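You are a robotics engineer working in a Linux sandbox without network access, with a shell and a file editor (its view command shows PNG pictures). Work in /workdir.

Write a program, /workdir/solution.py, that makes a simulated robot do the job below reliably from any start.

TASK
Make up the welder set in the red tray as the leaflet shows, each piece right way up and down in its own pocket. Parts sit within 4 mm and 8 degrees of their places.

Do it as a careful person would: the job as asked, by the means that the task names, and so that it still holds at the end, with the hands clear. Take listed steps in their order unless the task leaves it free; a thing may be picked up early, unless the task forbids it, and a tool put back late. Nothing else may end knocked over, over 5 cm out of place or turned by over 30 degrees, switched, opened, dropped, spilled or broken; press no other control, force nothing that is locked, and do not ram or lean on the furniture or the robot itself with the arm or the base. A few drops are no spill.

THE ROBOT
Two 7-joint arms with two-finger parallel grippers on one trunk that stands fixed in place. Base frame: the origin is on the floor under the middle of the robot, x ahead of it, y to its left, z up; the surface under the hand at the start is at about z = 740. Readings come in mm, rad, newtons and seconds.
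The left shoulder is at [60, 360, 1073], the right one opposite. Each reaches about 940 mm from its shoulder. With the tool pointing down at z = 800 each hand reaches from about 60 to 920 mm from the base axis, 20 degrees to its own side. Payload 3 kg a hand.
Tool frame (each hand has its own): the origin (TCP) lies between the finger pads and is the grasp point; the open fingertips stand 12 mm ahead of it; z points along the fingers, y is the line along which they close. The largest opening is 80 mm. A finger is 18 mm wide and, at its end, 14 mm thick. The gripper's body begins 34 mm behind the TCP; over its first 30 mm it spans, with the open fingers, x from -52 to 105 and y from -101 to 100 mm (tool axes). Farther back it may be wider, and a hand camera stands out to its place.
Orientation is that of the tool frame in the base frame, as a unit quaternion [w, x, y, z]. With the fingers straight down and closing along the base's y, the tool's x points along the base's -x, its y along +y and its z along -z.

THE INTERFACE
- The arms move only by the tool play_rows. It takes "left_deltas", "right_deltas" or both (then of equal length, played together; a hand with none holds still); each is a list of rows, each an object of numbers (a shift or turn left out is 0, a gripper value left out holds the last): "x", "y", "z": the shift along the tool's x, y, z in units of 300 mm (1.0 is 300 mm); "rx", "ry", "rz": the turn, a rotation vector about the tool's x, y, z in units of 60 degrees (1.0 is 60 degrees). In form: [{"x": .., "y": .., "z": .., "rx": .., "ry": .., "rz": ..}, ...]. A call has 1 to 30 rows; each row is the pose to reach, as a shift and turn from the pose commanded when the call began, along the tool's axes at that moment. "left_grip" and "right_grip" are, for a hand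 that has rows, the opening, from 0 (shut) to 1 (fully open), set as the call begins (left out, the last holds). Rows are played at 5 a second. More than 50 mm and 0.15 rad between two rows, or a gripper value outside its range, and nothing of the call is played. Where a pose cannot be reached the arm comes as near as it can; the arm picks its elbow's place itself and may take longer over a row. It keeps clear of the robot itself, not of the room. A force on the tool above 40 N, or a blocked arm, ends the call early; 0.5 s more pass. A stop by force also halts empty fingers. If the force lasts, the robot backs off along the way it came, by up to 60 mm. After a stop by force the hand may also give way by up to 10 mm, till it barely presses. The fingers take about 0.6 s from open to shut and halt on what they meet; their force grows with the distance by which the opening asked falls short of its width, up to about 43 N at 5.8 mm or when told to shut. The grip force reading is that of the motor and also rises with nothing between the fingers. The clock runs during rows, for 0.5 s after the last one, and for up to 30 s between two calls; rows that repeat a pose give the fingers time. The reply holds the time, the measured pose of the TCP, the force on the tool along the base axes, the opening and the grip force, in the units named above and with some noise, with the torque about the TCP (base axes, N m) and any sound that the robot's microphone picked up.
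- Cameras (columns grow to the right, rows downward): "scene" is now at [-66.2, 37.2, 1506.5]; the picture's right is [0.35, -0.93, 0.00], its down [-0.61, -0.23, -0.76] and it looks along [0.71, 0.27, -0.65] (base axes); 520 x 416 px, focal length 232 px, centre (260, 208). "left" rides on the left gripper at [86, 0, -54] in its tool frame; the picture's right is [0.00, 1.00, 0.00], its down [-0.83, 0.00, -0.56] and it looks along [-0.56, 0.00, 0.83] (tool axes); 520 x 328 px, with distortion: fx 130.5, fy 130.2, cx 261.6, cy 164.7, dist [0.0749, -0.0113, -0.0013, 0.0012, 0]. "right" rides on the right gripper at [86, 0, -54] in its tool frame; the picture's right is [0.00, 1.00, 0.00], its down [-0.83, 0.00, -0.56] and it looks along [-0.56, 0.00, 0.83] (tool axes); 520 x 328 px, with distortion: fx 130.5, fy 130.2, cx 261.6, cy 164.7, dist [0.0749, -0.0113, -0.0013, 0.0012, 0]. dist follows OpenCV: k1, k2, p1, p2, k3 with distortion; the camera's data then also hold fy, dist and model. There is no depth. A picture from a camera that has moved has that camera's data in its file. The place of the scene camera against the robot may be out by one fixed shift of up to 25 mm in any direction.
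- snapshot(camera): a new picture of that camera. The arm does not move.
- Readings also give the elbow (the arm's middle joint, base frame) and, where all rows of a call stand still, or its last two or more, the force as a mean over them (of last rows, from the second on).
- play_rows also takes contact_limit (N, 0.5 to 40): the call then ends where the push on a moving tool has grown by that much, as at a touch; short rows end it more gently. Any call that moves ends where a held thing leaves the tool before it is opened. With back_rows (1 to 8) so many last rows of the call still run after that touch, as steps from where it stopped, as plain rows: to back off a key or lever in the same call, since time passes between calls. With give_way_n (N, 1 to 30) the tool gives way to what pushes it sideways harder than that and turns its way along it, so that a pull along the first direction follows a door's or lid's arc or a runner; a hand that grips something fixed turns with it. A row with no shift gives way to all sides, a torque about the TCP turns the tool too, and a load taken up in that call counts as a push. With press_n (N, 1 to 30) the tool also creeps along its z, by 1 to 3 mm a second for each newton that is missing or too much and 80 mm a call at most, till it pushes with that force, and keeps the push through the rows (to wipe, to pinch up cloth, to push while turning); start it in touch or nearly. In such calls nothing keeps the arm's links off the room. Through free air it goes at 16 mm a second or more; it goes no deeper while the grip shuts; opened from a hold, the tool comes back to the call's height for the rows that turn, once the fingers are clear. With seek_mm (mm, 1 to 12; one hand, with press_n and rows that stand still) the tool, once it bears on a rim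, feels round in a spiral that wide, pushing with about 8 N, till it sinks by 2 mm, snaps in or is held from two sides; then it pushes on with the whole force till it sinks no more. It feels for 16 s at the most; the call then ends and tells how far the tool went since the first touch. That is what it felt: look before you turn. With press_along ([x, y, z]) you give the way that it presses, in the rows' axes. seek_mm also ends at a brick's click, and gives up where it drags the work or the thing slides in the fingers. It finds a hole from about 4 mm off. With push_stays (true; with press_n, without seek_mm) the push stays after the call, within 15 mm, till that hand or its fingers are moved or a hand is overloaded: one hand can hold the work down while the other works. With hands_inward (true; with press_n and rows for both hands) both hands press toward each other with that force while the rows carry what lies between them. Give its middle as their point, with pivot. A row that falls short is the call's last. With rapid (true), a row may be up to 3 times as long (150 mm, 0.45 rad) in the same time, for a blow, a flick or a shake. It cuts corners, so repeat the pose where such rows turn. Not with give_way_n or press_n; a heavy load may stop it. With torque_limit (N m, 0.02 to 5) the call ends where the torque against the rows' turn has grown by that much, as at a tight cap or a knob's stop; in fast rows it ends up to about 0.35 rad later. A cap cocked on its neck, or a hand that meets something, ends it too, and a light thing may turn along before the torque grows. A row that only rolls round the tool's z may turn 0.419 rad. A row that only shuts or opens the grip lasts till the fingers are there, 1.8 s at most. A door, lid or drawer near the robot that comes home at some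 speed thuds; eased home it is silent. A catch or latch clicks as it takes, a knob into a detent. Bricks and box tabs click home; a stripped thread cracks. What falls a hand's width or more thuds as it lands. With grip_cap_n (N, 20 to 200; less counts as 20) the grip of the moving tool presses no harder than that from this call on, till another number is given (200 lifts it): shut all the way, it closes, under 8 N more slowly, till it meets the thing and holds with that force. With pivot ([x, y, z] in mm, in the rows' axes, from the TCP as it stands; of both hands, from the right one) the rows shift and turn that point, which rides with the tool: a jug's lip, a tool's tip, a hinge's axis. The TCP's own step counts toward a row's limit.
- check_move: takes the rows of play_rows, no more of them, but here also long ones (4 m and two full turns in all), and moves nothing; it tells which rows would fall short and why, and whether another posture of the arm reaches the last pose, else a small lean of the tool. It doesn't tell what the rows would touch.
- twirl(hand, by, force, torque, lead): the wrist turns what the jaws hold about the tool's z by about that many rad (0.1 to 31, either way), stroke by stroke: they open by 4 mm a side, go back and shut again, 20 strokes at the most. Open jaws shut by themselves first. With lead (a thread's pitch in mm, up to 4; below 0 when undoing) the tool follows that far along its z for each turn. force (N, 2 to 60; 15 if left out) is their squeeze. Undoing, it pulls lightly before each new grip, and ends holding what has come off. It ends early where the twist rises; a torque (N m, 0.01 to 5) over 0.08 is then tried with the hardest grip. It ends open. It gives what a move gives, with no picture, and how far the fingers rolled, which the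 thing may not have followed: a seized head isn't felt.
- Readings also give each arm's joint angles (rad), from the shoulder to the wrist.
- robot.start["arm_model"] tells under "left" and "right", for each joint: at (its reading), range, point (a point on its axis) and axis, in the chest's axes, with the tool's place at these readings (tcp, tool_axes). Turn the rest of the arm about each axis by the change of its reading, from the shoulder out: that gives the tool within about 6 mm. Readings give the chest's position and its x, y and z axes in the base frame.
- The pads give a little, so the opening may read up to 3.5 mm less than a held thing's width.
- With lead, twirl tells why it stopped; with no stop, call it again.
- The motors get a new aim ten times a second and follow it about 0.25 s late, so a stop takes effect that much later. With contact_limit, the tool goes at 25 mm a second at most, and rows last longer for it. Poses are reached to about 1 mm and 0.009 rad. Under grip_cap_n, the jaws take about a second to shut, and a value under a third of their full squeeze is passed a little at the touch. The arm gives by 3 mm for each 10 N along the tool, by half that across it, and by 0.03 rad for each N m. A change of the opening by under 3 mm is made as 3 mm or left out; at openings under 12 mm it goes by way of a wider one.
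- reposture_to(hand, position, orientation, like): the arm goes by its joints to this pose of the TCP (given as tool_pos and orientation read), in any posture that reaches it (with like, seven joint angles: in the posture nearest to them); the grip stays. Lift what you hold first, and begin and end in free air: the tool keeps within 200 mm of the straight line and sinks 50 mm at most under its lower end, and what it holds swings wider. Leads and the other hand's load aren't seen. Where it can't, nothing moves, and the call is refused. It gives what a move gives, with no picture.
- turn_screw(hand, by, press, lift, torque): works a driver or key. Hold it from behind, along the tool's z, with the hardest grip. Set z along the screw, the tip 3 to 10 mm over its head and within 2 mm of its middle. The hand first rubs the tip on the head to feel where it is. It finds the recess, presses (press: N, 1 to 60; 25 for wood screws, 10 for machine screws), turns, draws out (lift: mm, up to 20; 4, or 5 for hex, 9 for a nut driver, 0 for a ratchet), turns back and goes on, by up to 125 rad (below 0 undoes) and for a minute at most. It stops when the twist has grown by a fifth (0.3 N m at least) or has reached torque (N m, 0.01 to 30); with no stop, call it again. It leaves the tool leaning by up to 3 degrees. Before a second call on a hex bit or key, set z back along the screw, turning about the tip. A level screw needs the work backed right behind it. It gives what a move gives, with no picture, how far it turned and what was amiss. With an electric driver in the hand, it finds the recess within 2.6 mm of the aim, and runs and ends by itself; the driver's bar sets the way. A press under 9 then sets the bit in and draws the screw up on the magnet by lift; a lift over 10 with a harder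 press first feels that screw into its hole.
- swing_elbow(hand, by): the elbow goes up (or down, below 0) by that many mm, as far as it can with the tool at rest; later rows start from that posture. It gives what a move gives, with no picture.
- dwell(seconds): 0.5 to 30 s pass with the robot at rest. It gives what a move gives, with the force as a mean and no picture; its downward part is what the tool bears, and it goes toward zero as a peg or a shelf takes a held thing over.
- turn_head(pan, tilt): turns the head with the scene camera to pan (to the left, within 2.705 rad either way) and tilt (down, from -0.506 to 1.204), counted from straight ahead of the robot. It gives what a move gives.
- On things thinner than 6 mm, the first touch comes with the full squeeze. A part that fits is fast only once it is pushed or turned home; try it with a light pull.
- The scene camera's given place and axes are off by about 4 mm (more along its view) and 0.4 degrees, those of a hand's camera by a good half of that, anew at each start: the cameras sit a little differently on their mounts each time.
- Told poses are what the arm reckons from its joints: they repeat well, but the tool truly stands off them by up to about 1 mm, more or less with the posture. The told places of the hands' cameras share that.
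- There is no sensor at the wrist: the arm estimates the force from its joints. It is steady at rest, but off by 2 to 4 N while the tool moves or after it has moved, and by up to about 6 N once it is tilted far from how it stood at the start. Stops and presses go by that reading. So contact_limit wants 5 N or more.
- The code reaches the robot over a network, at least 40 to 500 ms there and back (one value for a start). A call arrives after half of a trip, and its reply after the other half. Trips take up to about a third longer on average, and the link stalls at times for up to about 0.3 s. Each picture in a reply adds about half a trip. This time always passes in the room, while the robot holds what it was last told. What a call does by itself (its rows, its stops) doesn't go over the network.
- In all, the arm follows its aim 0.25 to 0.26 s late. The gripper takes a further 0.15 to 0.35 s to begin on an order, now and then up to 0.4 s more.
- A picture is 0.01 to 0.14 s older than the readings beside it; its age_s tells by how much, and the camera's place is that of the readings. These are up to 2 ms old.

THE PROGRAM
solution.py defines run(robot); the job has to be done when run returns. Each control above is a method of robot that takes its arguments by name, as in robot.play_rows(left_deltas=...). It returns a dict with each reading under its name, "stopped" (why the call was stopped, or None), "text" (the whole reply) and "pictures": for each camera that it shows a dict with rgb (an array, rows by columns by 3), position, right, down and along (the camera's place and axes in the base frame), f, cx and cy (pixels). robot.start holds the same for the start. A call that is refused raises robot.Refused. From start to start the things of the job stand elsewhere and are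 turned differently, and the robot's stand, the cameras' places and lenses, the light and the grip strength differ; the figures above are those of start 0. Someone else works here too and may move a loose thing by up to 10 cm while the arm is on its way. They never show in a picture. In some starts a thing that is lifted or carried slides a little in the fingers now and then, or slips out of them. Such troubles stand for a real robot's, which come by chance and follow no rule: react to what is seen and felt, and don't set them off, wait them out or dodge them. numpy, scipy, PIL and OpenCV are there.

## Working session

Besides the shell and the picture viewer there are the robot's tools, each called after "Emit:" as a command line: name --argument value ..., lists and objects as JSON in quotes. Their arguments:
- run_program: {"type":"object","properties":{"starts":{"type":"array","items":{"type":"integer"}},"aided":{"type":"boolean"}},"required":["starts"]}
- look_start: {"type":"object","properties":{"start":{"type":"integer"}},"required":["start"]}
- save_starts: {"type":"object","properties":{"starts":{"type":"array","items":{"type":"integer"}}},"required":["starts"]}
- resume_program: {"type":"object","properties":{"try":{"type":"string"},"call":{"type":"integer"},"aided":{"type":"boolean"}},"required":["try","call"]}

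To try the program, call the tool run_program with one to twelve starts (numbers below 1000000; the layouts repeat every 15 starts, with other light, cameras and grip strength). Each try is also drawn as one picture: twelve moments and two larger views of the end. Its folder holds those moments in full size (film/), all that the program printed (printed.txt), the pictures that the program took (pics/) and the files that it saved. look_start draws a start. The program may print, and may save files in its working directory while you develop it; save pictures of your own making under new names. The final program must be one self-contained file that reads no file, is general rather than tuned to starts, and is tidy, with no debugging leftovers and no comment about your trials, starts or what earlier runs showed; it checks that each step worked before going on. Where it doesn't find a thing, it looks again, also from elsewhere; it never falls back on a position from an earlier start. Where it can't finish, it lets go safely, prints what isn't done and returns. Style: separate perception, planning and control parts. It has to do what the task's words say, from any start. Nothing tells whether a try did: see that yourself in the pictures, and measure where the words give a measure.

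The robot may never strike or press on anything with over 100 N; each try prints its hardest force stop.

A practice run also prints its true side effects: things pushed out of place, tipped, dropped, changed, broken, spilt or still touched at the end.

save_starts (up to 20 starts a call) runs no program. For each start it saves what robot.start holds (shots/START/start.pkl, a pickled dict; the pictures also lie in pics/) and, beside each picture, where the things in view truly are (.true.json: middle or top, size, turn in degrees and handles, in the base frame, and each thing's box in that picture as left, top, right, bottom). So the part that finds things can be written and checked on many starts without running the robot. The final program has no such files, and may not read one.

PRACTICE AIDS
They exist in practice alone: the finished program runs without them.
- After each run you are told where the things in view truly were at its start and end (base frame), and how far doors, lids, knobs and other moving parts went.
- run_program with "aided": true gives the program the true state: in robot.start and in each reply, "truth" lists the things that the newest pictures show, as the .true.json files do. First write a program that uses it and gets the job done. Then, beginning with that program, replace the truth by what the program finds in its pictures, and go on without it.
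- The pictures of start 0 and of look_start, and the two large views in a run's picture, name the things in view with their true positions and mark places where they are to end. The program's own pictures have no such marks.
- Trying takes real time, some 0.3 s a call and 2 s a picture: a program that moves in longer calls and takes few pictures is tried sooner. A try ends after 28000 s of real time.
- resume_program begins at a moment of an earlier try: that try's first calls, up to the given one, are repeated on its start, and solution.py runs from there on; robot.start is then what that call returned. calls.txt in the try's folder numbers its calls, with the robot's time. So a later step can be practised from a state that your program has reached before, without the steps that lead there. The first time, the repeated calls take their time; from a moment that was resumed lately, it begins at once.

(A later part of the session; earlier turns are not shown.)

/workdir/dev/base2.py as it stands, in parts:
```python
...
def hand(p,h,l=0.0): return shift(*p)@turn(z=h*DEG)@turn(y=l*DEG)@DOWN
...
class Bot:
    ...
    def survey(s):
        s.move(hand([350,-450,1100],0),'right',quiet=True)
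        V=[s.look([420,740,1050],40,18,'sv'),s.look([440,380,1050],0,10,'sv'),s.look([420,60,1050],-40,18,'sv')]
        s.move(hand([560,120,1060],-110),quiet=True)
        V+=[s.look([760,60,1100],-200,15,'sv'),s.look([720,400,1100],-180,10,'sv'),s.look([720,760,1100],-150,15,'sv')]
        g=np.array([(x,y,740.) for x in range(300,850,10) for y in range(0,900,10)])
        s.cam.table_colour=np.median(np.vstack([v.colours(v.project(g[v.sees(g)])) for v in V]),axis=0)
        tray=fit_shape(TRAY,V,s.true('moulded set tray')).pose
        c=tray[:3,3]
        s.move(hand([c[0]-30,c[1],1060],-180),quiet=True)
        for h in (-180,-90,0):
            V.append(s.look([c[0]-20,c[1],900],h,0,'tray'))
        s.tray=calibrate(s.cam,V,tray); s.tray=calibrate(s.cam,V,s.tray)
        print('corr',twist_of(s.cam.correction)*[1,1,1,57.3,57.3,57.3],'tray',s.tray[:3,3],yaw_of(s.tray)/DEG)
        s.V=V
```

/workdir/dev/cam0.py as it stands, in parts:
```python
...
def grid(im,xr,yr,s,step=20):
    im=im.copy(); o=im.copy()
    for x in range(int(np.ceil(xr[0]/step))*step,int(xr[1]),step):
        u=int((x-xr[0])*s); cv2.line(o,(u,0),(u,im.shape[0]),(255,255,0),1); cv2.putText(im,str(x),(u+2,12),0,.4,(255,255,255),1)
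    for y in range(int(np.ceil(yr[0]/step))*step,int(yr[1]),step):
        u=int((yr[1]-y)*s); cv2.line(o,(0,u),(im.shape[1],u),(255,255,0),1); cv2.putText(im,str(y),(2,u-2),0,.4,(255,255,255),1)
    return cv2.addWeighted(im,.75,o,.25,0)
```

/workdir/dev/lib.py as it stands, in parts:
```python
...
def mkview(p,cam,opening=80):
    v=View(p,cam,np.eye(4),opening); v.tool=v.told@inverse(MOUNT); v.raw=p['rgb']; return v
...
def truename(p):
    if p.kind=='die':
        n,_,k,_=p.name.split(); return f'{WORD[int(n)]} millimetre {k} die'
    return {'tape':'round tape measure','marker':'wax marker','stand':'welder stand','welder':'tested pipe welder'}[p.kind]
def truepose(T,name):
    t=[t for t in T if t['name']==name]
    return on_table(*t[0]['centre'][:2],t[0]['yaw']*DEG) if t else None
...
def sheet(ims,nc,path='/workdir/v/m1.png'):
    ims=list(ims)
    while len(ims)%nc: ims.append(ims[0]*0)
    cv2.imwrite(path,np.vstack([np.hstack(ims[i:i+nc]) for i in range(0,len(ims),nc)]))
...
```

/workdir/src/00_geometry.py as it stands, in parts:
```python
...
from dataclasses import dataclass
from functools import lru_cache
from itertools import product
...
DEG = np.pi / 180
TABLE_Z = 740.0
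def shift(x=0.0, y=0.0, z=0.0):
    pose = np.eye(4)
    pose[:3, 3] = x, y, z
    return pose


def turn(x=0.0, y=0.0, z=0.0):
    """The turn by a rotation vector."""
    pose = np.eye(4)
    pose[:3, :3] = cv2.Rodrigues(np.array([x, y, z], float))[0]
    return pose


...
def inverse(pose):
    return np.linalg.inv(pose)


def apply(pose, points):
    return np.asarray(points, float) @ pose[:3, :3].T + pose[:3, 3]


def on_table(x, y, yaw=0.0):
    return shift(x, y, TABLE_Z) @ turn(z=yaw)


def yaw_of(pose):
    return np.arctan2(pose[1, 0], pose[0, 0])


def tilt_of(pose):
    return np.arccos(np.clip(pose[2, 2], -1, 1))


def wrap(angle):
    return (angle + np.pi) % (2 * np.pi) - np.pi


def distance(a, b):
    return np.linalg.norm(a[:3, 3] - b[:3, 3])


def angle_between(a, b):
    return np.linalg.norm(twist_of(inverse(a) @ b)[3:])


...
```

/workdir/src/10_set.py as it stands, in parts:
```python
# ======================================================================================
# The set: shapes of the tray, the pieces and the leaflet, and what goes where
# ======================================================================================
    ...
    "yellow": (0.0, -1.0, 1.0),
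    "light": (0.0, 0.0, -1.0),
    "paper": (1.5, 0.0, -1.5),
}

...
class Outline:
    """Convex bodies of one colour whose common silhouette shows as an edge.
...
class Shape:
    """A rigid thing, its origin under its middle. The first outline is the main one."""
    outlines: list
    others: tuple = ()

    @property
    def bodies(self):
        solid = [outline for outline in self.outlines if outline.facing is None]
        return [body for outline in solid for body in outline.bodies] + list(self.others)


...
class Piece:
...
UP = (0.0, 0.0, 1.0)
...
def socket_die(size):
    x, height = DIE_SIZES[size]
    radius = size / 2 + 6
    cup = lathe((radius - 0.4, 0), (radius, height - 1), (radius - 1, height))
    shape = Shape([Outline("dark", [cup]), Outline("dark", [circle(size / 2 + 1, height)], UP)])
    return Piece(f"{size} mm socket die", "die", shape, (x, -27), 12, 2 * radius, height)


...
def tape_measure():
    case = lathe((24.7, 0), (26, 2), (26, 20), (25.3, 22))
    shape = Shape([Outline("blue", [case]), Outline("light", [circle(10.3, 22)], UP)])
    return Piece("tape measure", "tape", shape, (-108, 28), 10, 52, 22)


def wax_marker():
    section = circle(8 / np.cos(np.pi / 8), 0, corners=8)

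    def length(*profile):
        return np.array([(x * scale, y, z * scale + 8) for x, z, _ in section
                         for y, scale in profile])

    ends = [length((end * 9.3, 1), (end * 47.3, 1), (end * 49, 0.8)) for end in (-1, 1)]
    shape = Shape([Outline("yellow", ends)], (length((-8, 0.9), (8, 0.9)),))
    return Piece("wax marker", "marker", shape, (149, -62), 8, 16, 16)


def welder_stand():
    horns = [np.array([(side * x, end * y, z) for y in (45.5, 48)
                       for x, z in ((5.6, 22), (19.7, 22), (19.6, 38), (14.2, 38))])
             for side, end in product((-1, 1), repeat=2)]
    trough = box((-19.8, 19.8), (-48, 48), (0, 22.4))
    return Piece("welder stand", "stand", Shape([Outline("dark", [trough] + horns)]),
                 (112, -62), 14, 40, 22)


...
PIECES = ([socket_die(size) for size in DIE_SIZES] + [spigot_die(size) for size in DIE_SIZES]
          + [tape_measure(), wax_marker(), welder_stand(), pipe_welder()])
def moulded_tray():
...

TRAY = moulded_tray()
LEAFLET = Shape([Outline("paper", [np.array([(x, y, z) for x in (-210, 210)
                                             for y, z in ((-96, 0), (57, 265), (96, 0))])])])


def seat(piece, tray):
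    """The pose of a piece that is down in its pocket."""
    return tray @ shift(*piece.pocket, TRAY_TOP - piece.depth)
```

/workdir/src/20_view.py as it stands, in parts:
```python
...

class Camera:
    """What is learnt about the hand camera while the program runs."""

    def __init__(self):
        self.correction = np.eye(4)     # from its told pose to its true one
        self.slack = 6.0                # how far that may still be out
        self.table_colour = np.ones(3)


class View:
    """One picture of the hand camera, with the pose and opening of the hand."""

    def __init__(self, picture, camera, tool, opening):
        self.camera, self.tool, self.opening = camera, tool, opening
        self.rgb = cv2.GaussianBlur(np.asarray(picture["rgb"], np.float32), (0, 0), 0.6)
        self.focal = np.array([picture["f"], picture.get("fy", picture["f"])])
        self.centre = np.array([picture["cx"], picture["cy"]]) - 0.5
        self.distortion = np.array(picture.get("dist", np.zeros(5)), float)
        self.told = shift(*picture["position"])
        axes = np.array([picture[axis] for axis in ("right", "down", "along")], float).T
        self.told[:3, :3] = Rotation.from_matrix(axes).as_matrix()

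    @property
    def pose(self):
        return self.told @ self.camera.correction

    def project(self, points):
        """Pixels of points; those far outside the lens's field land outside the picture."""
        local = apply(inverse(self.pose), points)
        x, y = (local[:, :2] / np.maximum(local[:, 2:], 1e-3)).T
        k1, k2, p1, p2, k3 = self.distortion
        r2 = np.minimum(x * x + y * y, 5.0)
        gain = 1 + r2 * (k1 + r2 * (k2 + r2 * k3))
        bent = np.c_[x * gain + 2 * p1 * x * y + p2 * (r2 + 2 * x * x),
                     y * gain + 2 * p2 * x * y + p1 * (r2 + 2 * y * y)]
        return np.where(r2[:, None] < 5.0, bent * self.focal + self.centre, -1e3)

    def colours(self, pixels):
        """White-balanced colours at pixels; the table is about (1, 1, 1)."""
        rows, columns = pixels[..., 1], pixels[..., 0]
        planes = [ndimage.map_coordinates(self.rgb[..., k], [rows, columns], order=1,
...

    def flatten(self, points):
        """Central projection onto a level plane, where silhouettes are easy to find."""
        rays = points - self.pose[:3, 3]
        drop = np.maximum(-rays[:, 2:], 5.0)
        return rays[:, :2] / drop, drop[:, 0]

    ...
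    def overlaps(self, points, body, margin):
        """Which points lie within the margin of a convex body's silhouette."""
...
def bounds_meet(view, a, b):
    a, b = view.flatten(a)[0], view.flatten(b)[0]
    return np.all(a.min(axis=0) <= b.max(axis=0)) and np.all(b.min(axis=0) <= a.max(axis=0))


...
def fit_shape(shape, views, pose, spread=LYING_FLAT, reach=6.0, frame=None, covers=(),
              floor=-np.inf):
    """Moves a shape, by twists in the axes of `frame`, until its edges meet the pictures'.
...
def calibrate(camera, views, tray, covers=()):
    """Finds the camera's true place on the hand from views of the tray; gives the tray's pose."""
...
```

View /workdir/v/m1.png

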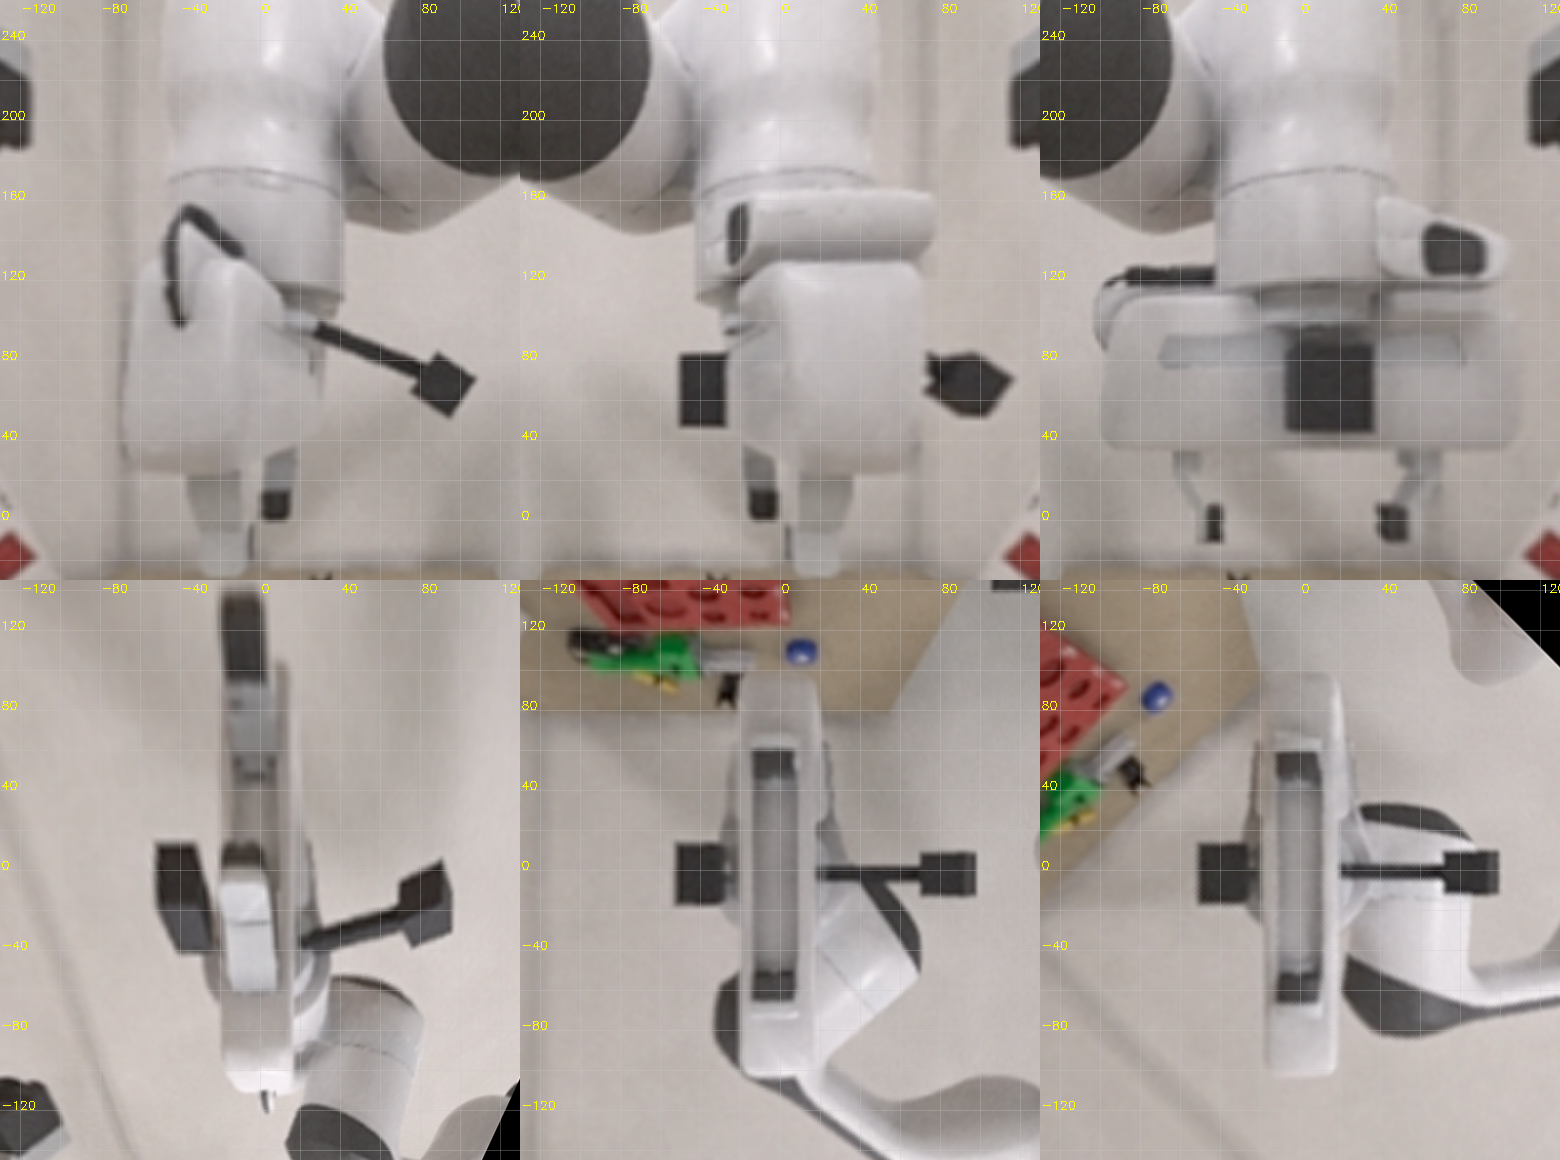

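```bash
cd /workdir
python3 - <<'E'
s=open('src/20_view.py').read()
a=s.index('class Camera:'); b=s.index('    def flatten(self')
new='''class Camera:
    """What is learnt about the hand camera while the program runs."""

    def __init__(self):
        self.correction = np.eye(4)     # from its told pose to its true one
        self.slack = 6.0                # how far that may still be out
        self.table_colour = np.ones(3)


@lru_cache(maxsize=2)
def pixel_rays(rows, columns, focal, centre, distortion):
    """The direction in the camera's axes along which each pixel looks."""
    pixels = np.mgrid[:columns, :rows].T.reshape(-1, 1, 2).astype(float)
    matrix = np.array([(focal[0], 0, centre[0]), (0, focal[1], centre[1]), (0, 0, 1)])
    flat = cv2.undistortPoints(pixels, matrix, np.array(distortion)).reshape(rows, columns, 2)
    return np.dstack([flat, np.ones((rows, columns))]).astype(np.float32)


class View:
    """One picture of the hand camera, with the pose and opening of the hand."""

    def __init__(self, picture, camera, tool, opening):
        self.camera, self.tool, self.opening = camera, tool, opening
        self.rgb = cv2.GaussianBlur(np.asarray(picture["rgb"], np.float32), (0, 0), 0.6)
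        self.focal = (picture["f"], picture.get("fy", picture["f"]))
        self.centre = (picture["cx"] - 0.5, picture["cy"] - 0.5)
        self.distortion = tuple(picture.get("dist", np.zeros(5)))
        self.told = shift(*picture["position"])
        axes = np.array([picture[axis] for axis in ("right", "down", "along")], float).T
        self.told[:3, :3] = Rotation.from_matrix(axes).as_matrix()

    @property
    def pose(self):
        return self.told @ self.camera.correction

    @cached_property
    def clear(self):
        """The pixels that are off the picture's border and do not show the gripper."""
        mount = inverse(self.tool) @ self.pose
        rays = pixel_rays(*self.rgb.shape[:2], self.focal, self.centre, self.distortion)
        rays = rays @ mount[:3, :3].T
        slopes = rays[..., 1:] / np.minimum(rays[..., :1], -1e-3)
        margin = 1.5 + self.camera.slack
        hidden = np.zeros(rays.shape[:2], bool)
        for x in (9.0, 3.0, -3.0, -9.0):
            y, z = np.moveaxis(mount[1:3, 3] + slopes * (x - mount[0, 3]), -1, 0)
            outward = abs(y) - self.opening / 2
            thickness = 14 + 12 * np.clip((-z - 4) / 17, 0, 1)
            hidden |= (z < 11 + margin) & (outward > -margin) & (outward < thickness + margin)
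            hidden |= z < -32 + margin
        return np.pad(~hidden[4:-4, 4:-4], 4)

    @cached_property
    def labels(self):
        """For each pixel the number of its colour in COLOURS, or -1 where it is not clear."""
        red, green, blue = np.moveaxis((self.rgb + 2) / self.camera.table_colour, -1, 0)
        tests = {
            "red": red > 1.6 * green,
            "green": (green > 1.8 * red) & (green > 1.2 * blue),
            "blue": (blue > 2.4 * red) & (blue > 0.5),
            "yellow": (green > 1.7 * blue) & (green > 0.5),
            "dark": (green < 0.33) | ((green < 0.85) & (blue > 1.17 * red)),
            "table": (abs(np.log(blue / red)) < 0.2) & (abs(np.log(green / red)) < 0.15),
        }
        labels = np.select(list(tests.values()), [COLOURS.index(name) for name in tests], 0)
        return np.where(self.clear, labels, -1).astype(np.int8)

    def project(self, points):
        """Pixels of points; those far outside the lens's field land outside the picture."""
        local = apply(inverse(self.pose), points)
        x, y = (local[:, :2] / np.maximum(local[:, 2:], 1e-3)).T
        k1, k2, p1, p2, k3 = self.distortion
        r2 = np.minimum(x * x + y * y, 5.0)
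        gain = 1 + r2 * (k1 + r2 * (k2 + r2 * k3))
        bent = np.c_[x * gain + 2 * p1 * x * y + p2 * (r2 + 2 * x * x),
                     y * gain + 2 * p2 * x * y + p1 * (r2 + 2 * y * y)]
        return np.where(r2[:, None] < 5.0, bent * self.focal + self.centre, -1e3)

    def read(self, image, points):
        """An image's values at the pixels nearest to points."""
        last = np.array(image.shape[1::-1]) - 1
        columns, rows = np.clip(self.project(points) + 0.5, 0, last).astype(int).T
        return image[rows, columns]

    def colours(self, pixels):
        """White-balanced colours at pixels; the table is about (1, 1, 1)."""
        rows, columns = pixels[..., 1], pixels[..., 0]
        planes = [ndimage.map_coordinates(self.rgb[..., k], [rows, columns], order=1,
                                          mode="nearest") for k in range(3)]
        return np.stack(planes, -1) / self.camera.table_colour

    def sees(self, points, covers=()):
        """Which points are in the picture, clear of the gripper and of the given bodies."""
        seen = self.read(self.clear, points)
        for body in covers:
            if seen.any() and bounds_meet(self, points, body):
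                seen[seen] = ~self.overlaps(points[seen], body, 1.5)
        return seen

'''
s=s[:a]+'COLOURS = ("other", "table", "red", "green", "blue", "yellow", "dark")\n\n\n'+new+s[b:]
open('src/20_view.py','w').write(s)
s=open('src/00_geometry.py').read()
s=s.replace('from functools import lru_cache','from functools import cached_property, lru_cache')
open('src/00_geometry.py','w').write(s)
s=open('src/10_set.py').read()
s=s.replace('''    outlines: list
    others: tuple = ()
''','''    outlines: list
    others: tuple = ()
    period: float = 2 * np.pi       # the turn after which it looks the same; 0 if it is round
''')
s=s.replace('height)], UP)])','height)], UP)],\n                  period=0)').replace('22)], UP)])','22)], UP)], period=0)')
s=s.replace('(length((-8, 0.9), (8, 0.9)),))','(length((-8, 0.9), (8, 0.9)),), np.pi)')
s=s.replace('''    return Piece("welder stand", "stand", Shape([Outline("dark", [trough] + horns)]),
                 (112, -62), 14, 40, 22)''','''    shape = Shape([Outline("dark", [trough] + horns)], period=np.pi)
    return Piece("welder stand", "stand", shape, (112, -62), 14, 40, 22)''')
a=s.index('LEAFLET = '); b=s.index('def seat(')
s=s[:a]+'\n\n'+s[b:]
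s=s.replace('    "paper": (1.5, 0.0, -1.5),\n','').replace('shapes of the tray, the pieces and the leaflet,','shapes of the tray and the pieces,')
open('src/10_set.py','w').write(s)
E
cat > src/25_find.py <<'E'
# ======================================================================================
# Perception, 2: finding things, and mapping what else stands on the table
# ======================================================================================

CELL = 3.0
GRID_ORIGIN = np.array([150.0, -330.0])
GRID_SHAPE = (300, 490)
GRID = GRID_ORIGIN + CELL * np.stack(np.indices(GRID_SHAPE), -1)
TALLEST = 280.0


def cells_of(points):
    """Indices into the table's grid."""
    cells = np.clip((points[:, :2] - GRID_ORIGIN) / CELL + 0.5, 0, np.array(GRID_SHAPE) - 1)
    return tuple(cells.astype(int).T)


def footprint(bodies, origin=GRID_ORIGIN, size=GRID_SHAPE):
    """The cells under convex bodies."""
    mask = np.zeros(size, np.uint8)
    for body in bodies:
        corners = ((body[:, :2] - origin) / CELL * 16)[:, ::-1].round().astype(np.int32)
        cv2.fillConvexPoly(mask, cv2.convexHull(corners), 1, shift=4)
    return mask > 0


def widen(mask, by):
    return cv2.distanceTransform(np.uint8(~mask), cv2.DIST_L2, 5) * CELL <= by


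def table_colour(views):
    """The commonest colour in front of the arm."""
    points = np.array([(x, y, TABLE_Z) for x in range(300, 760, 10) for y in range(0, 900, 10)])
    return np.median(np.vstack([view.read(view.rgb, points[view.sees(points)])
                                for view in views]), axis=0)


def evidence(views, colour, z):
    """For each cell, how well the views agree (up to 1) that there is this colour at height z.

    It is negative where they see through to the table or the tray.
    """
    points = np.c_[GRID.reshape(-1, 2), np.full(GRID[..., 0].size, z)]
    labels = np.array([view.read(view.labels, points) for view in views])
    wanted = labels == COLOURS.index(colour)
    through = ((labels == COLOURS.index("table")) | (labels == COLOURS.index("red"))) & ~wanted
    votes = (wanted.sum(0) - 2.0 * through.sum(0)) / np.maximum((labels >= 0).sum(0), 1)
    return np.clip(votes, -1, 1).reshape(GRID_SHAPE).astype(np.float32)


def candidates(shape, votes, rest, count):
    """The poses at which a shape's footprint best matches the evidence, best first.

    `rest` gives the shape's height and the way up that it lies.
    """
    bodies = [apply(rest, body) for body in shape.outlines[0].bodies]
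    radius = np.hypot(*np.vstack(bodies).T[:2]).max()
    half = int(radius / CELL) + 5
    period = shape.period if tilt_of(rest) % np.pi < 0.1 else 2 * np.pi
    yaws = np.linspace(0, period, int(period * radius / 9) + 1, endpoint=False)
    peaks = []
    for yaw in yaws:
        inside = footprint([apply(turn(z=yaw), body) for body in bodies], -half * CELL,
                           (2 * half + 1,) * 2)
        ring = widen(inside, 10) & ~inside
        match = cv2.filter2D(votes, -1, np.float32(inside / inside.sum() - ring / ring.sum()))
        tops = np.argwhere((match == cv2.dilate(match, np.ones((7, 7)))) & (match > 0.55))
        peaks += [(match[i, j], shift(*GRID[i, j]) @ turn(z=yaw) @ rest) for i, j in tops]
    poses = []
    for _, pose in sorted(peaks, key=lambda peak: -peak[0]):
        if all(distance(pose, other) > radius / 2 or angle_between(pose, other) > 0.7
               for other in poses):
            poses.append(pose)
            if len(poses) == count:
                break
    return poses


def nearest_views(views, pose, count=4):
    point = pose[None, :3, 3]
    showing = [view for view in views if view.sees(point)[0]] or views
    return sorted(showing, key=lambda view: distance(view.pose, pose))[:count]


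def map_clutter(views, known):
    """Heights above the table up to which no view sees through, away from the known bodies."""
    heights = np.zeros(GRID_SHAPE, np.float32)
    solid = ~widen(footprint(known), 12)
    for height in np.r_[3:40:6, 40:TALLEST:12]:
        points = np.c_[GRID[solid], np.full(solid.sum(), TABLE_Z + height)]
        through = np.zeros(len(points), bool)
        for view in views:
            through |= view.read(view.bare, points)
        solid[solid] = ~through
        heights[solid] = height + 6 + 6 * (height >= 40)
    return heights
E
python3 - <<'E'
s=open('/workdir/src/20_view.py').read()
s=s.replace('''    def project(self, points):''','''    @cached_property
    def bare(self):
        """The pixels that surely show the table."""
        return ndimage.binary_erosion(self.labels == COLOURS.index("table"), np.ones((3, 3)))

    def project(self, points):''')
open('/workdir/src/20_view.py','w').write(s)
E
cat >> dev/lib.py <<'E'
SURVEY=None
def loadsurvey(s):
    global SURVEY
    SURVEY=SURVEY or pickle.load(open('/workdir/dev/survey.pkl','rb'))
    log,T=SURVEY[s]; cam=Camera(); V=[mkview(l[2],cam) for l in log[1:7]]
    cam.table_colour=table_colour(V); return V,T,cam
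PAL=np.array([(255,255,255),(110,140,160),(0,0,220),(0,200,0),(255,60,0),(0,230,230),(30,30,30),(120,0,120)],np.uint8)
E
python3 - <<'E'
exec(open('/workdir/dev/lib.py').read())
ims=[]
for s in (4,8):
    V,T,cam=loadsurvey(s); print(cam.table_colour)
    for k in (0,2,3): ims.append(V[k].raw[::-1,::-1,::-1])
    for k in (0,2,3): ims.append(PAL[V[k].labels][::-1,::-1])
sheet(ims,3)
E
```

```text
[111.89  83.67  58.9 ]
[122.69 104.25  83.21]
```

View /workdir/v/m1.png

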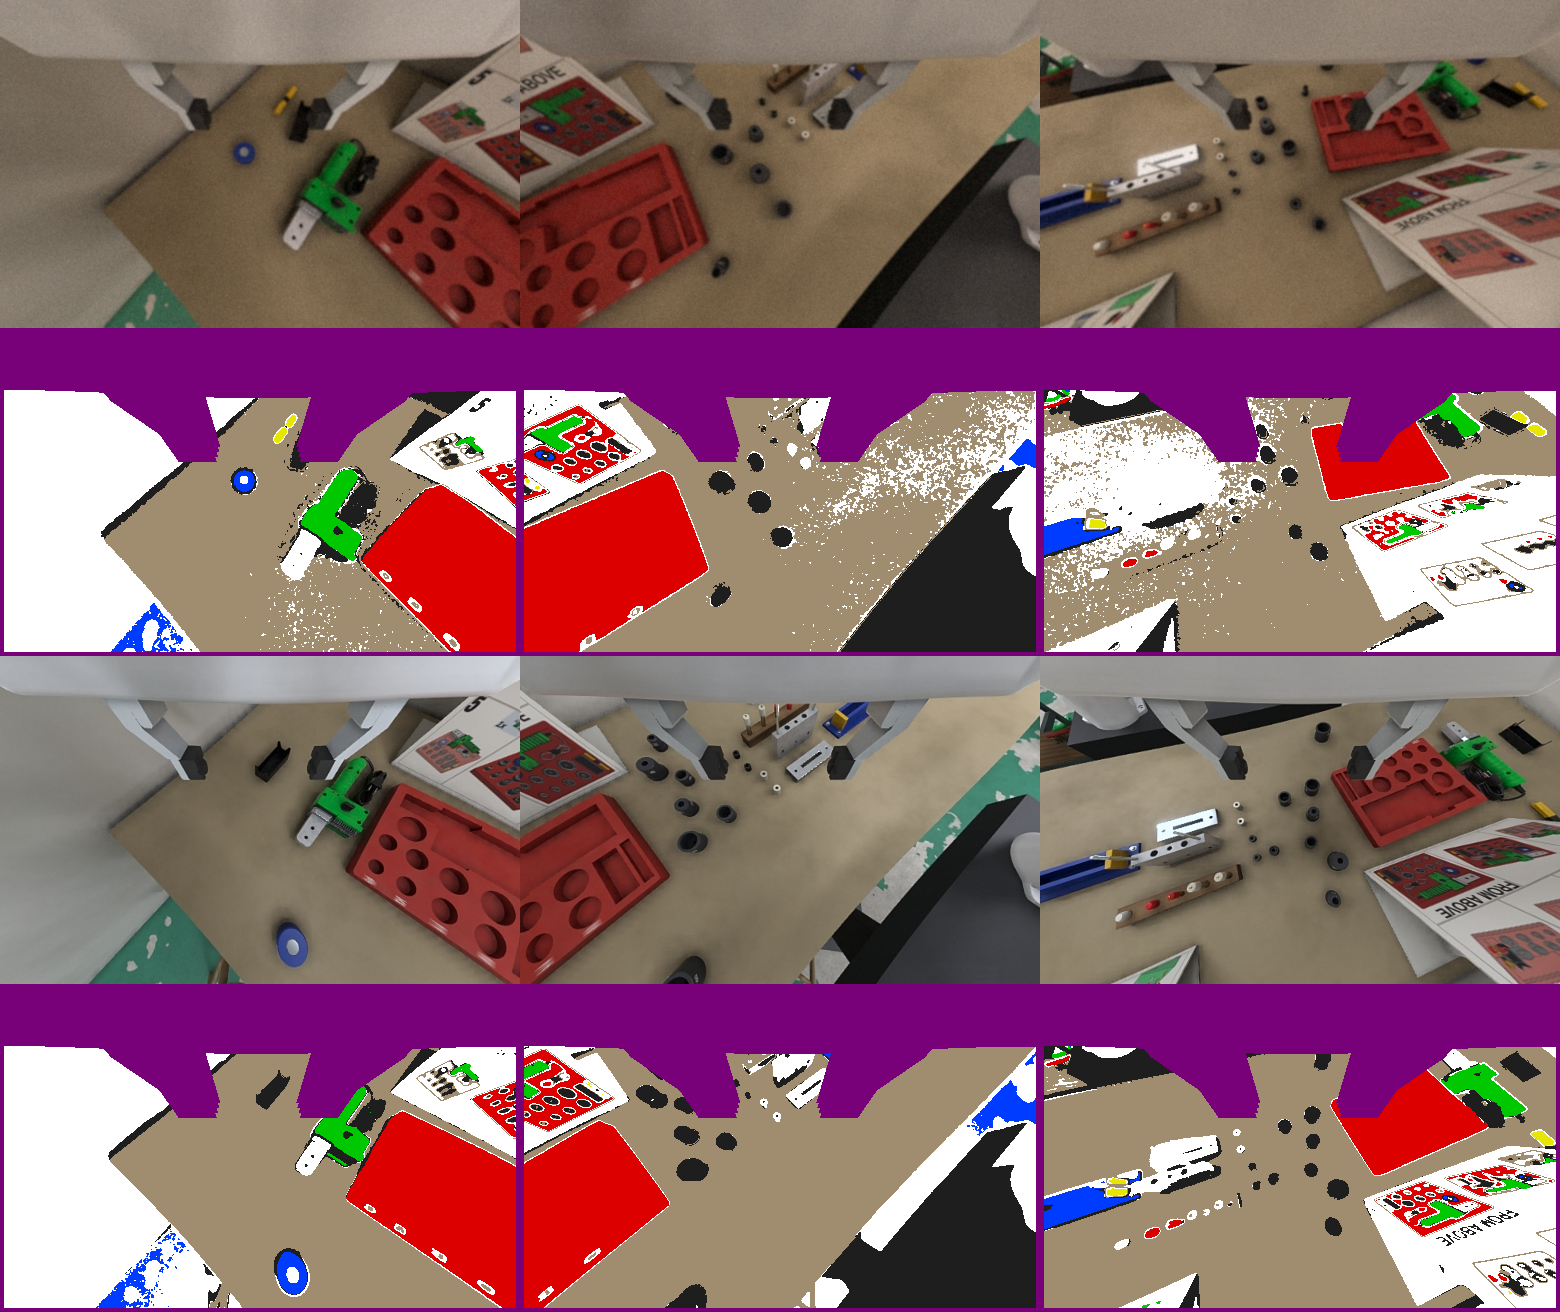

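```bash
cd /workdir && python3 - <<'E'
exec(open('/workdir/dev/lib.py').read())
seen={}
for s in range(15):
    V,T,cam=loadsurvey(s)
    for t in T:
        if t['centre'][1]<-60 and (t['size'][2]>40 or t['centre'][1]>-110): seen.setdefault((t['name'],tuple(t['size'])),set()).add((*t['centre'][:2],t['yaw']))
    # colour stats of table and paper
    g=np.array([(x,y,740.) for x in range(300,760,6) for y in range(-60,900,6)])
    c=np.vstack([v.colours(v.project(g[v.sees(g)])) for v in V]); l=np.log(c[:,2]/c[:,0]); ok=(abs(np.log(c[:,1]/c[:,0]))<.2)&(c[:,1]>.85)
    L=[t for t in T if t['name']=='leaflet' and t['centre'][1]>100][0]; P=on_table(*L['centre'][:2],L['yaw']*DEG)
    q=apply(P,[(x,-96+153*u,265*u) for x in range(-200,200,5) for u in np.linspace(.05,.95,30)])
    d=np.vstack([v.colours(v.project(q[v.sees(q)])) for v in V]); m=np.log(d[:,2]/d[:,0]); w=(abs(np.log(d[:,1]/d[:,0]))<.25)&(d[:,1]>.7)
    print(s,'table',np.percentile(l[ok],[50,90,97]),'paper',np.percentile(m[w],[5,15,50,90]),np.percentile(d[w,1],[5,50]))
for k,v in seen.items(): print(k,sorted(v)[:6])
E
```

```text
0 table [0.09 0.13 0.18] paper [0.   0.16 0.33 0.35] [0.78 1.49]
1 table [0.13 0.17 0.2 ] paper [0.03 0.17 0.39 0.4 ] [0.78 1.52]
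2 table [0.1  0.15 0.34] paper [0.02 0.18 0.36 0.37] [0.81 1.61]
3 table [0.12 0.16 0.19] paper [0.01 0.17 0.37 0.39] [0.76 1.51]
4 table [0.14 0.19 0.21] paper [0.02 0.17 0.4  0.42] [0.79 1.54]
5 table [0.15 0.19 0.21] paper [0.03 0.18 0.4  0.42] [0.78 1.52]
6 table [0.09 0.14 0.27] paper [0.01 0.16 0.34 0.36] [0.8  1.53]
7 table [0.11 0.16 0.17] paper [0.02 0.17 0.37 0.39] [0.76 1.44]
8 table [0.09 0.13 0.18] paper [-0.    0.18  0.34  0.35] [0.75 1.46]
9 table [0.15 0.19 0.22] paper [0.05 0.2  0.4  0.42] [0.8  1.54]
10 table [0.12 0.16 0.19] paper [0.02 0.21 0.37 0.39] [0.77 1.43]
11 table [0.1  0.14 0.17] paper [0.02 0.16 0.35 0.37] [0.78 1.45]
12 table [0.13 0.17 0.2 ] paper [0.01 0.18 0.38 0.41] [0.82 1.55]
13 table [0.11 0.16 0.2 ] paper [0.01 0.16 0.37 0.38] [0.8  1.63]
14 table [0.09 0.14 0.17] paper [0.02 0.15 0.35 0.36] [0.78 1.5 ]
('ceramic spacer', (18.0, 17.0, 24.0)) [(500.0, -95.0, -90.0), (552.0, -95.0, -90.0)]
('short spacer', (18.0, 17.0, 14.0)) [(605.0, -80.0, -90.0), (657.0, -80.0, -90.0)]
('cartridge heater', (16.0, 16.0, 64.0)) [(675.0, -144.0, -90.0), (675.0, -94.0, -90.0), (675.0, -92.0, -90.0), (725.0, -94.0, -90.0)]
('large heating plate', (132.0, 20.0, 130.0)) [(585.0, -225.0, -90.0), (585.0, -125.0, -90.0)]
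```

```bash
cd /workdir && python3 - <<'E'
s=open('src/20_view.py').read()
s=s.replace('''"table": (abs(np.log(blue / red)) < 0.2) & (abs(np.log(green / red)) < 0.15),''','''"table": (abs(np.log(blue / red) - 0.02) < 0.24) & (abs(np.log(green / red)) < 0.16),''')
s=s.replace('COLOURS = ("other", ','COLOURS = ("paper", ')
open('src/20_view.py','w').write(s)
s=open('src/10_set.py').read()
s=s.replace('''    "light": (0.0, 0.0, -1.0),
''','''    "light": (0.0, 0.0, -1.0),
    "paper": (1.5, 0.0, -1.5),
''').replace('shapes of the tray and the pieces,','shapes of the tray, the pieces and the leaflet,')
s=s.replace('''TRAY = moulded_tray()
''','''TRAY = moulded_tray()
LEAFLET = Shape([Outline("paper", [np.array([(x, y, z) for x in (-210, 210)
                                             for y, z in ((-96, 0), (57, 265), (96, 0))])])])
''')
open('src/10_set.py','w').write(s)
s=open('src/25_find.py').read()
s=s.replace('''    through = ((labels == COLOURS.index("table")) | (labels == COLOURS.index("red"))) & ~wanted
''','''    through = labels == COLOURS.index("table")
    if colour not in ("red", "paper"):
        through |= labels == COLOURS.index("red")
''')
open('src/25_find.py','w').write(s)
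E
cat > dev/t_find.py <<'E'
exec(open('/workdir/dev/lib.py').read())
ims=[]
for s in map(int,sys.argv[1:]):
    V,T,cam=loadsurvey(s); t0=time.time(); rest=shift(z=740)
    def best(shape,col,z,n,covers=()):
        C=candidates(shape,evidence(V,col,740+z),rest,n); F=[fit_shape(shape,nearest_views(V,c,6 if shape in(TRAY,LEAFLET) else 4),c,covers=covers) for c in C]; F.sort(key=lambda f:-f.score); return F
    def rep(n,F,tp,per=2*np.pi):
        print('  ',n,[round(f.score,2) for f in F],(F[0].pose[:2,3]-tp[:2,3],round(wrap((yaw_of(F[0].pose)-yaw_of(tp))*2*np.pi/per)*per/2/np.pi/DEG,1)) if F else None,round(time.time()-t0,1))
    print(s)
    F=best(TRAY,'red',20,3); rep('tray',F,truepose(T,'moulded set tray')); tray=calibrate(cam,V,F[0].pose); rest=shift(z=tray[2,3])
    for v in V:
        for k in ('clear','labels','bare'): v.__dict__.pop(k,None)
    F=best(LEAFLET,'paper',12,6); rep('leaf',F,truepose([t for t in T if t['centre'][1]>100],'leaflet')); known=[apply(F[0].pose,b) for b in LEAFLET.bodies]; cov=list(known)
    known+=[apply(tray,b) for b in TRAY.bodies]
    for p in PIECES[8:]:
        F=best(p.shape,p.shape.outlines[0].colour,p.top/2,3,cov); rep(p.name,F,truepose(T,truename(p)),p.shape.period or 1e-9)
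        if F: known+=[apply(F[0].pose,b) for b in p.shape.bodies]
    E=evidence(V,'dark',755); spots=[]
    for p in PIECES[:8]:
        for c in candidates(p.shape,E,rest,12):
            if all(distance(c,o)>15 for o in spots): spots.append(c)
    FF=[[fit_shape(p.shape,nearest_views(V,c),c,covers=cov,reach=4) for c in spots] for p in PIECES[:8]]
    Sc=np.array([[f.score for f in r] for r in FF]); ri,ci=linear_sum_assignment(-Sc)
    print('   dies',len(spots),round(time.time()-t0,1))
    for i,j in zip(ri,ci):
        print('      ',PIECES[i].name,round(distance(FF[i][j].pose,truepose(T,truename(PIECES[i]))),1),Sc[i,j].round(2),'other type',np.delete(Sc[:,j],i).max().round(2),'unused spot',np.delete(Sc[i],ci).max(initial=0).round(2))
        known+=[apply(FF[i][j].pose,b) for b in PIECES[i].shape.bodies]
    H=map_clutter(V,known); print('   clutter',round(time.time()-t0,1))
    im=cv2.applyColorMap(np.uint8(np.clip(H*1.6,0,255)),cv2.COLORMAP_JET); im[H==0]=200; im[footprint(known)]=(60,60,60); ims.append(im[::-1,::-1])
sheet(ims,3)
E
python3 dev/t_find.py 0 1 4 5 7 8
```

```text
0
   tray [np.float64(0.69), np.float64(0.29), np.float64(0.15)] (array([-0.85, -2.46]), np.float64(-0.2)) 2.1
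   leaf [np.float64(0.58), np.float64(0.5), np.float64(0.04), np.float64(0.04), np.float64(0.03), np.float64(0.02)] (array([-1.25, -0.18]), np.float64(-0.2)) 4.2
   tape measure [np.float64(0.67), np.float64(0.29), np.float64(0.18)] (array([-0.53, -0.92]), np.float64(0.0)) 4.4
   wax marker [np.float64(0.84), np.float64(0.47), np.float64(0.43)] (array([-0.82, -0.85]), np.float64(-0.3)) 4.9
   welder stand [np.float64(0.86), np.float64(0.67), np.float64(0.17)] (array([ 0.02, -0.75]), np.float64(0.3)) 5.6
   pipe welder [np.float64(0.18), np.float64(0.18), np.float64(0.12)] (array([-2.69, -8.86]), np.float64(6.1)) 7.3
   dies 20 11.9
       20 mm socket die 1.4 0.76 other type 0.46 unused spot 0.34
       25 mm socket die 1.0 0.79 other type 0.52 unused spot 0.5
       32 mm socket die 0.8 0.76 other type 0.36 unused spot 0.76
       40 mm socket die 1.0 0.83 other type 0.38 unused spot 0.47
       20 mm spigot die 1.0 0.83 other type 0.48 unused spot 0.4
       25 mm spigot die 1.5 0.78 other type 0.44 unused spot 0.55
       32 mm spigot die 1.1 0.85 other type 0.52 unused spot 0.61
       40 mm spigot die 1.0 0.89 other type 0.47 unused spot 0.88
   clutter 12.7
1
   tray [np.float64(0.55), np.float64(0.26), np.float64(0.09)] (array([1.92, 2.28]), np.float64(-0.1)) 2.2
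   leaf [np.float64(0.59), np.float64(0.5), np.float64(0.48), np.float64(0.46), np.float64(0.0), np.float64(0.0)] (array([ 0.94, -1.29]), np.float64(-0.2)) 4.4
   tape measure [np.float64(0.59), np.float64(0.24), np.float64(0.14)] (array([-1.02,  0.71]), np.float64(0.0)) 4.7
   wax marker [np.float64(0.77), np.float64(0.4), np.float64(0.37)] (array([1.32, 0.1 ]), np.float64(-0.6)) 5.4
   welder stand [np.float64(0.84), np.float64(0.26), np.float64(0.07)] (array([1.36, 0.06]), np.float64(-0.3)) 6.2
   pipe welder [np.float64(0.16), np.float64(0.09), np.float64(0.07)] (array([ 2.84, -5.83]), np.float64(5.5)) 8.1
   dies 19 13.0
       20 mm socket die 0.5 0.91 other type 0.48 unused spot 0.49
       25 mm socket die 0.6 0.88 other type 0.5 unused spot 0.87
       32 mm socket die 0.7 0.82 other type 0.41 unused spot 0.34
       40 mm socket die 4.2 0.34 other type 0.35 unused spot 0.29
       20 mm spigot die 1.0 0.77 other type 0.41 unused spot 0.35
       25 mm spigot die 0.6 0.78 other type 0.42 unused spot 0.36
       32 mm spigot die 1.1 0.88 other type 0.53 unused spot 0.48
       40 mm spigot die 0.5 0.89 other type 0.49 unused spot 0.33
   clutter 13.7
4
   tray [np.float64(0.38), np.float64(0.22), np.float64(0.08)] (array([-0.25,  0.82]), np.float64(0.2)) 2.3
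   leaf [np.float64(0.55), np.float64(0.36), np.float64(0.23), np.float64(0.17), np.float64(0.13), np.float64(0.11)] (array([0.41, 0.58]), np.float64(0.2)) 4.5
   tape measure [np.float64(0.62), np.float64(0.22), np.float64(0.08)] (array([0.35, 0.03]), np.float64(0.0)) 5.0
   wax marker [np.float64(0.75), np.float64(0.39), np.float64(0.39)] (array([-0.01, -0.21]), np.float64(-0.3)) 5.4
   welder stand [np.float64(0.63), np.float64(0.33), np.float64(0.2)] (array([0.31, 0.47]), np.float64(0.2)) 6.1
   pipe welder [np.float64(0.18), np.float64(0.1), np.float64(0.1)] (array([-0.68, -9.19]), np.float64(7.3)) 7.7
   dies 19 12.7
       20 mm socket die 2.1 0.55 other type 0.43 unused spot 0.32
       25 mm socket die 0.9 0.55 other type 0.53 unused spot 0.41
       32 mm socket die 1.2 0.54 other type 0.38 unused spot 0.52
       40 mm socket die 3.2 0.52 other type 0.69 unused spot 0.28
       20 mm spigot die 0.5 0.54 other type 0.24 unused spot 0.32
       25 mm spigot die 1.9 0.61 other type 0.56 unused spot 0.28
       32 mm spigot die 0.5 0.64 other type 0.47 unused spot 0.35
       40 mm spigot die 0.4 0.71 other type 0.47 unused spot 0.69
   clutter 13.5
5
   tray [np.float64(0.76), np.float64(0.31), np.float64(0.14)] (array([-0.17,  0.37]), np.float64(0.3)) 2.3
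   leaf [np.float64(0.53), np.float64(0.25), np.float64(0.23), np.float64(0.22), np.float64(0.0), np.float64(0.0)] (array([0.48, 0.8 ]), np.float64(-0.3)) 4.5
   tape measure [np.float64(0.6), np.float64(0.18), np.float64(0.17)] (array([-0.08,  0.62]), np.float64(-0.0)) 4.6
   wax marker [np.float64(0.8), np.float64(0.43), np.float64(0.35)] (array([0.17, 1.82]), np.float64(-0.4)) 4.9
   welder stand [np.float64(0.78), np.float64(0.29), np.float64(0.21)] (array([0.07, 1.23]), np.float64(0.3)) 5.6
   pipe welder [np.float64(0.16), np.float64(0.08), np.float64(0.07)] (array([ 5.75, -5.62]), np.float64(5.4)) 7.3
   dies 19 12.3
       20 mm socket die 0.7 0.66 other type 0.54 unused spot 0.63
       25 mm socket die 0.8 0.79 other type 0.58 unused spot 0.4
       32 mm socket die 0.9 0.64 other type 0.38 unused spot 0.64
       40 mm socket die 0.6 0.64 other type 0.36 unused spot 0.41
       20 mm spigot die 0.4 0.65 other type 0.29 unused spot 0.49
       25 mm spigot die 0.8 0.68 other type 0.41 unused spot 0.45
       32 mm spigot die 0.3 0.75 other type 0.51 unused spot 0.33
       40 mm spigot die 0.5 0.68 other type 0.46 unused spot 0.49
   clutter 13.2
7
   tray [np.float64(0.42), np.float64(0.16), np.float64(0.06)] (array([-4.9 ,  0.19]), np.float64(0.4)) 2.8
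   leaf [np.float64(0.57), np.float64(0.45), np.float64(0.25), np.float64(0.25), np.float64(0.06), np.float64(0.0)] (array([-0.51,  0.26]), np.float64(-0.1)) 5.3
   tape measure [np.float64(0.58), np.float64(0.57), np.float64(0.18)] (array([-1.46, -1.23]), np.float64(-0.0)) 5.6
   wax marker [np.float64(0.83), np.float64(0.42), np.float64(0.42)] (array([-1.04, -0.66]), np.float64(0.1)) 6.2
   welder stand [np.float64(0.82), np.float64(0.82), np.float64(0.27)] (array([-0.03, -0.74]), np.float64(-0.1)) 6.8
   pipe welder [np.float64(0.38), np.float64(0.1), np.float64(0.04)] (array([ -6.25, -27.14]), np.float64(-0.7)) 8.6
   dies 17 12.9
       20 mm socket die 0.7 0.64 other type 0.51 unused spot 0.52
       25 mm socket die 0.7 0.63 other type 0.52 unused spot 0.63
       32 mm socket die 1.2 0.72 other type 0.38 unused spot 0.52
       40 mm socket die 164.7 0.28 other type 0.68 unused spot 0.28
       20 mm spigot die 0.9 0.69 other type 0.34 unused spot 0.32
       25 mm spigot die 1.4 0.75 other type 0.5 unused spot 0.32
       32 mm spigot die 0.9 0.76 other type 0.47 unused spot 0.34
       40 mm spigot die 0.5 0.81 other type 0.52 unused spot 0.45
   clutter 13.8
8
   tray [np.float64(0.61), np.float64(0.27), np.float64(0.06)] (array([-2.33,  0.68]), np.float64(0.4)) 2.9
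   leaf [np.float64(0.64), np.float64(0.6), np.float64(0.56), np.float64(0.53), np.float64(0.53), np.float64(0.52)] (array([-0.87, -0.52]), np.float64(-0.0)) 6.0
   tape measure [np.float64(0.66), np.float64(0.25), np.float64(0.17)] (array([-1.52, -1.13]), np.float64(-0.0)) 6.5
   wax marker [np.float64(0.79), np.float64(0.57), np.float64(0.42)] (array([-0.34, -0.57]), np.float64(-0.0)) 6.9
   welder stand [np.float64(0.82), np.float64(0.22), np.float64(0.0)] (array([-2.13, -0.62]), np.float64(-0.1)) 7.3
   pipe welder [np.float64(0.17), np.float64(0.12), np.float64(0.07)] (array([ 0.83, -8.26]), np.float64(5.7)) 9.1
   dies 18 14.2
       20 mm socket die 2.1 0.81 other type 0.49 unused spot 0.32
       25 mm socket die 1.1 0.79 other type 0.49 unused spot 0.41
       32 mm socket die 1.4 0.8 other type 0.4 unused spot 0.78
       40 mm socket die 1.5 0.83 other type 0.38 unused spot 0.32
       20 mm spigot die 1.4 0.7 other type 0.47 unused spot 0.29
       25 mm spigot die 1.6 0.76 other type 0.41 unused spot 0.29
       32 mm spigot die 1.4 0.87 other type 0.52 unused spot 0.31
       40 mm spigot die 1.9 0.86 other type 0.43 unused spot 0.26
   clutter 14.9
```

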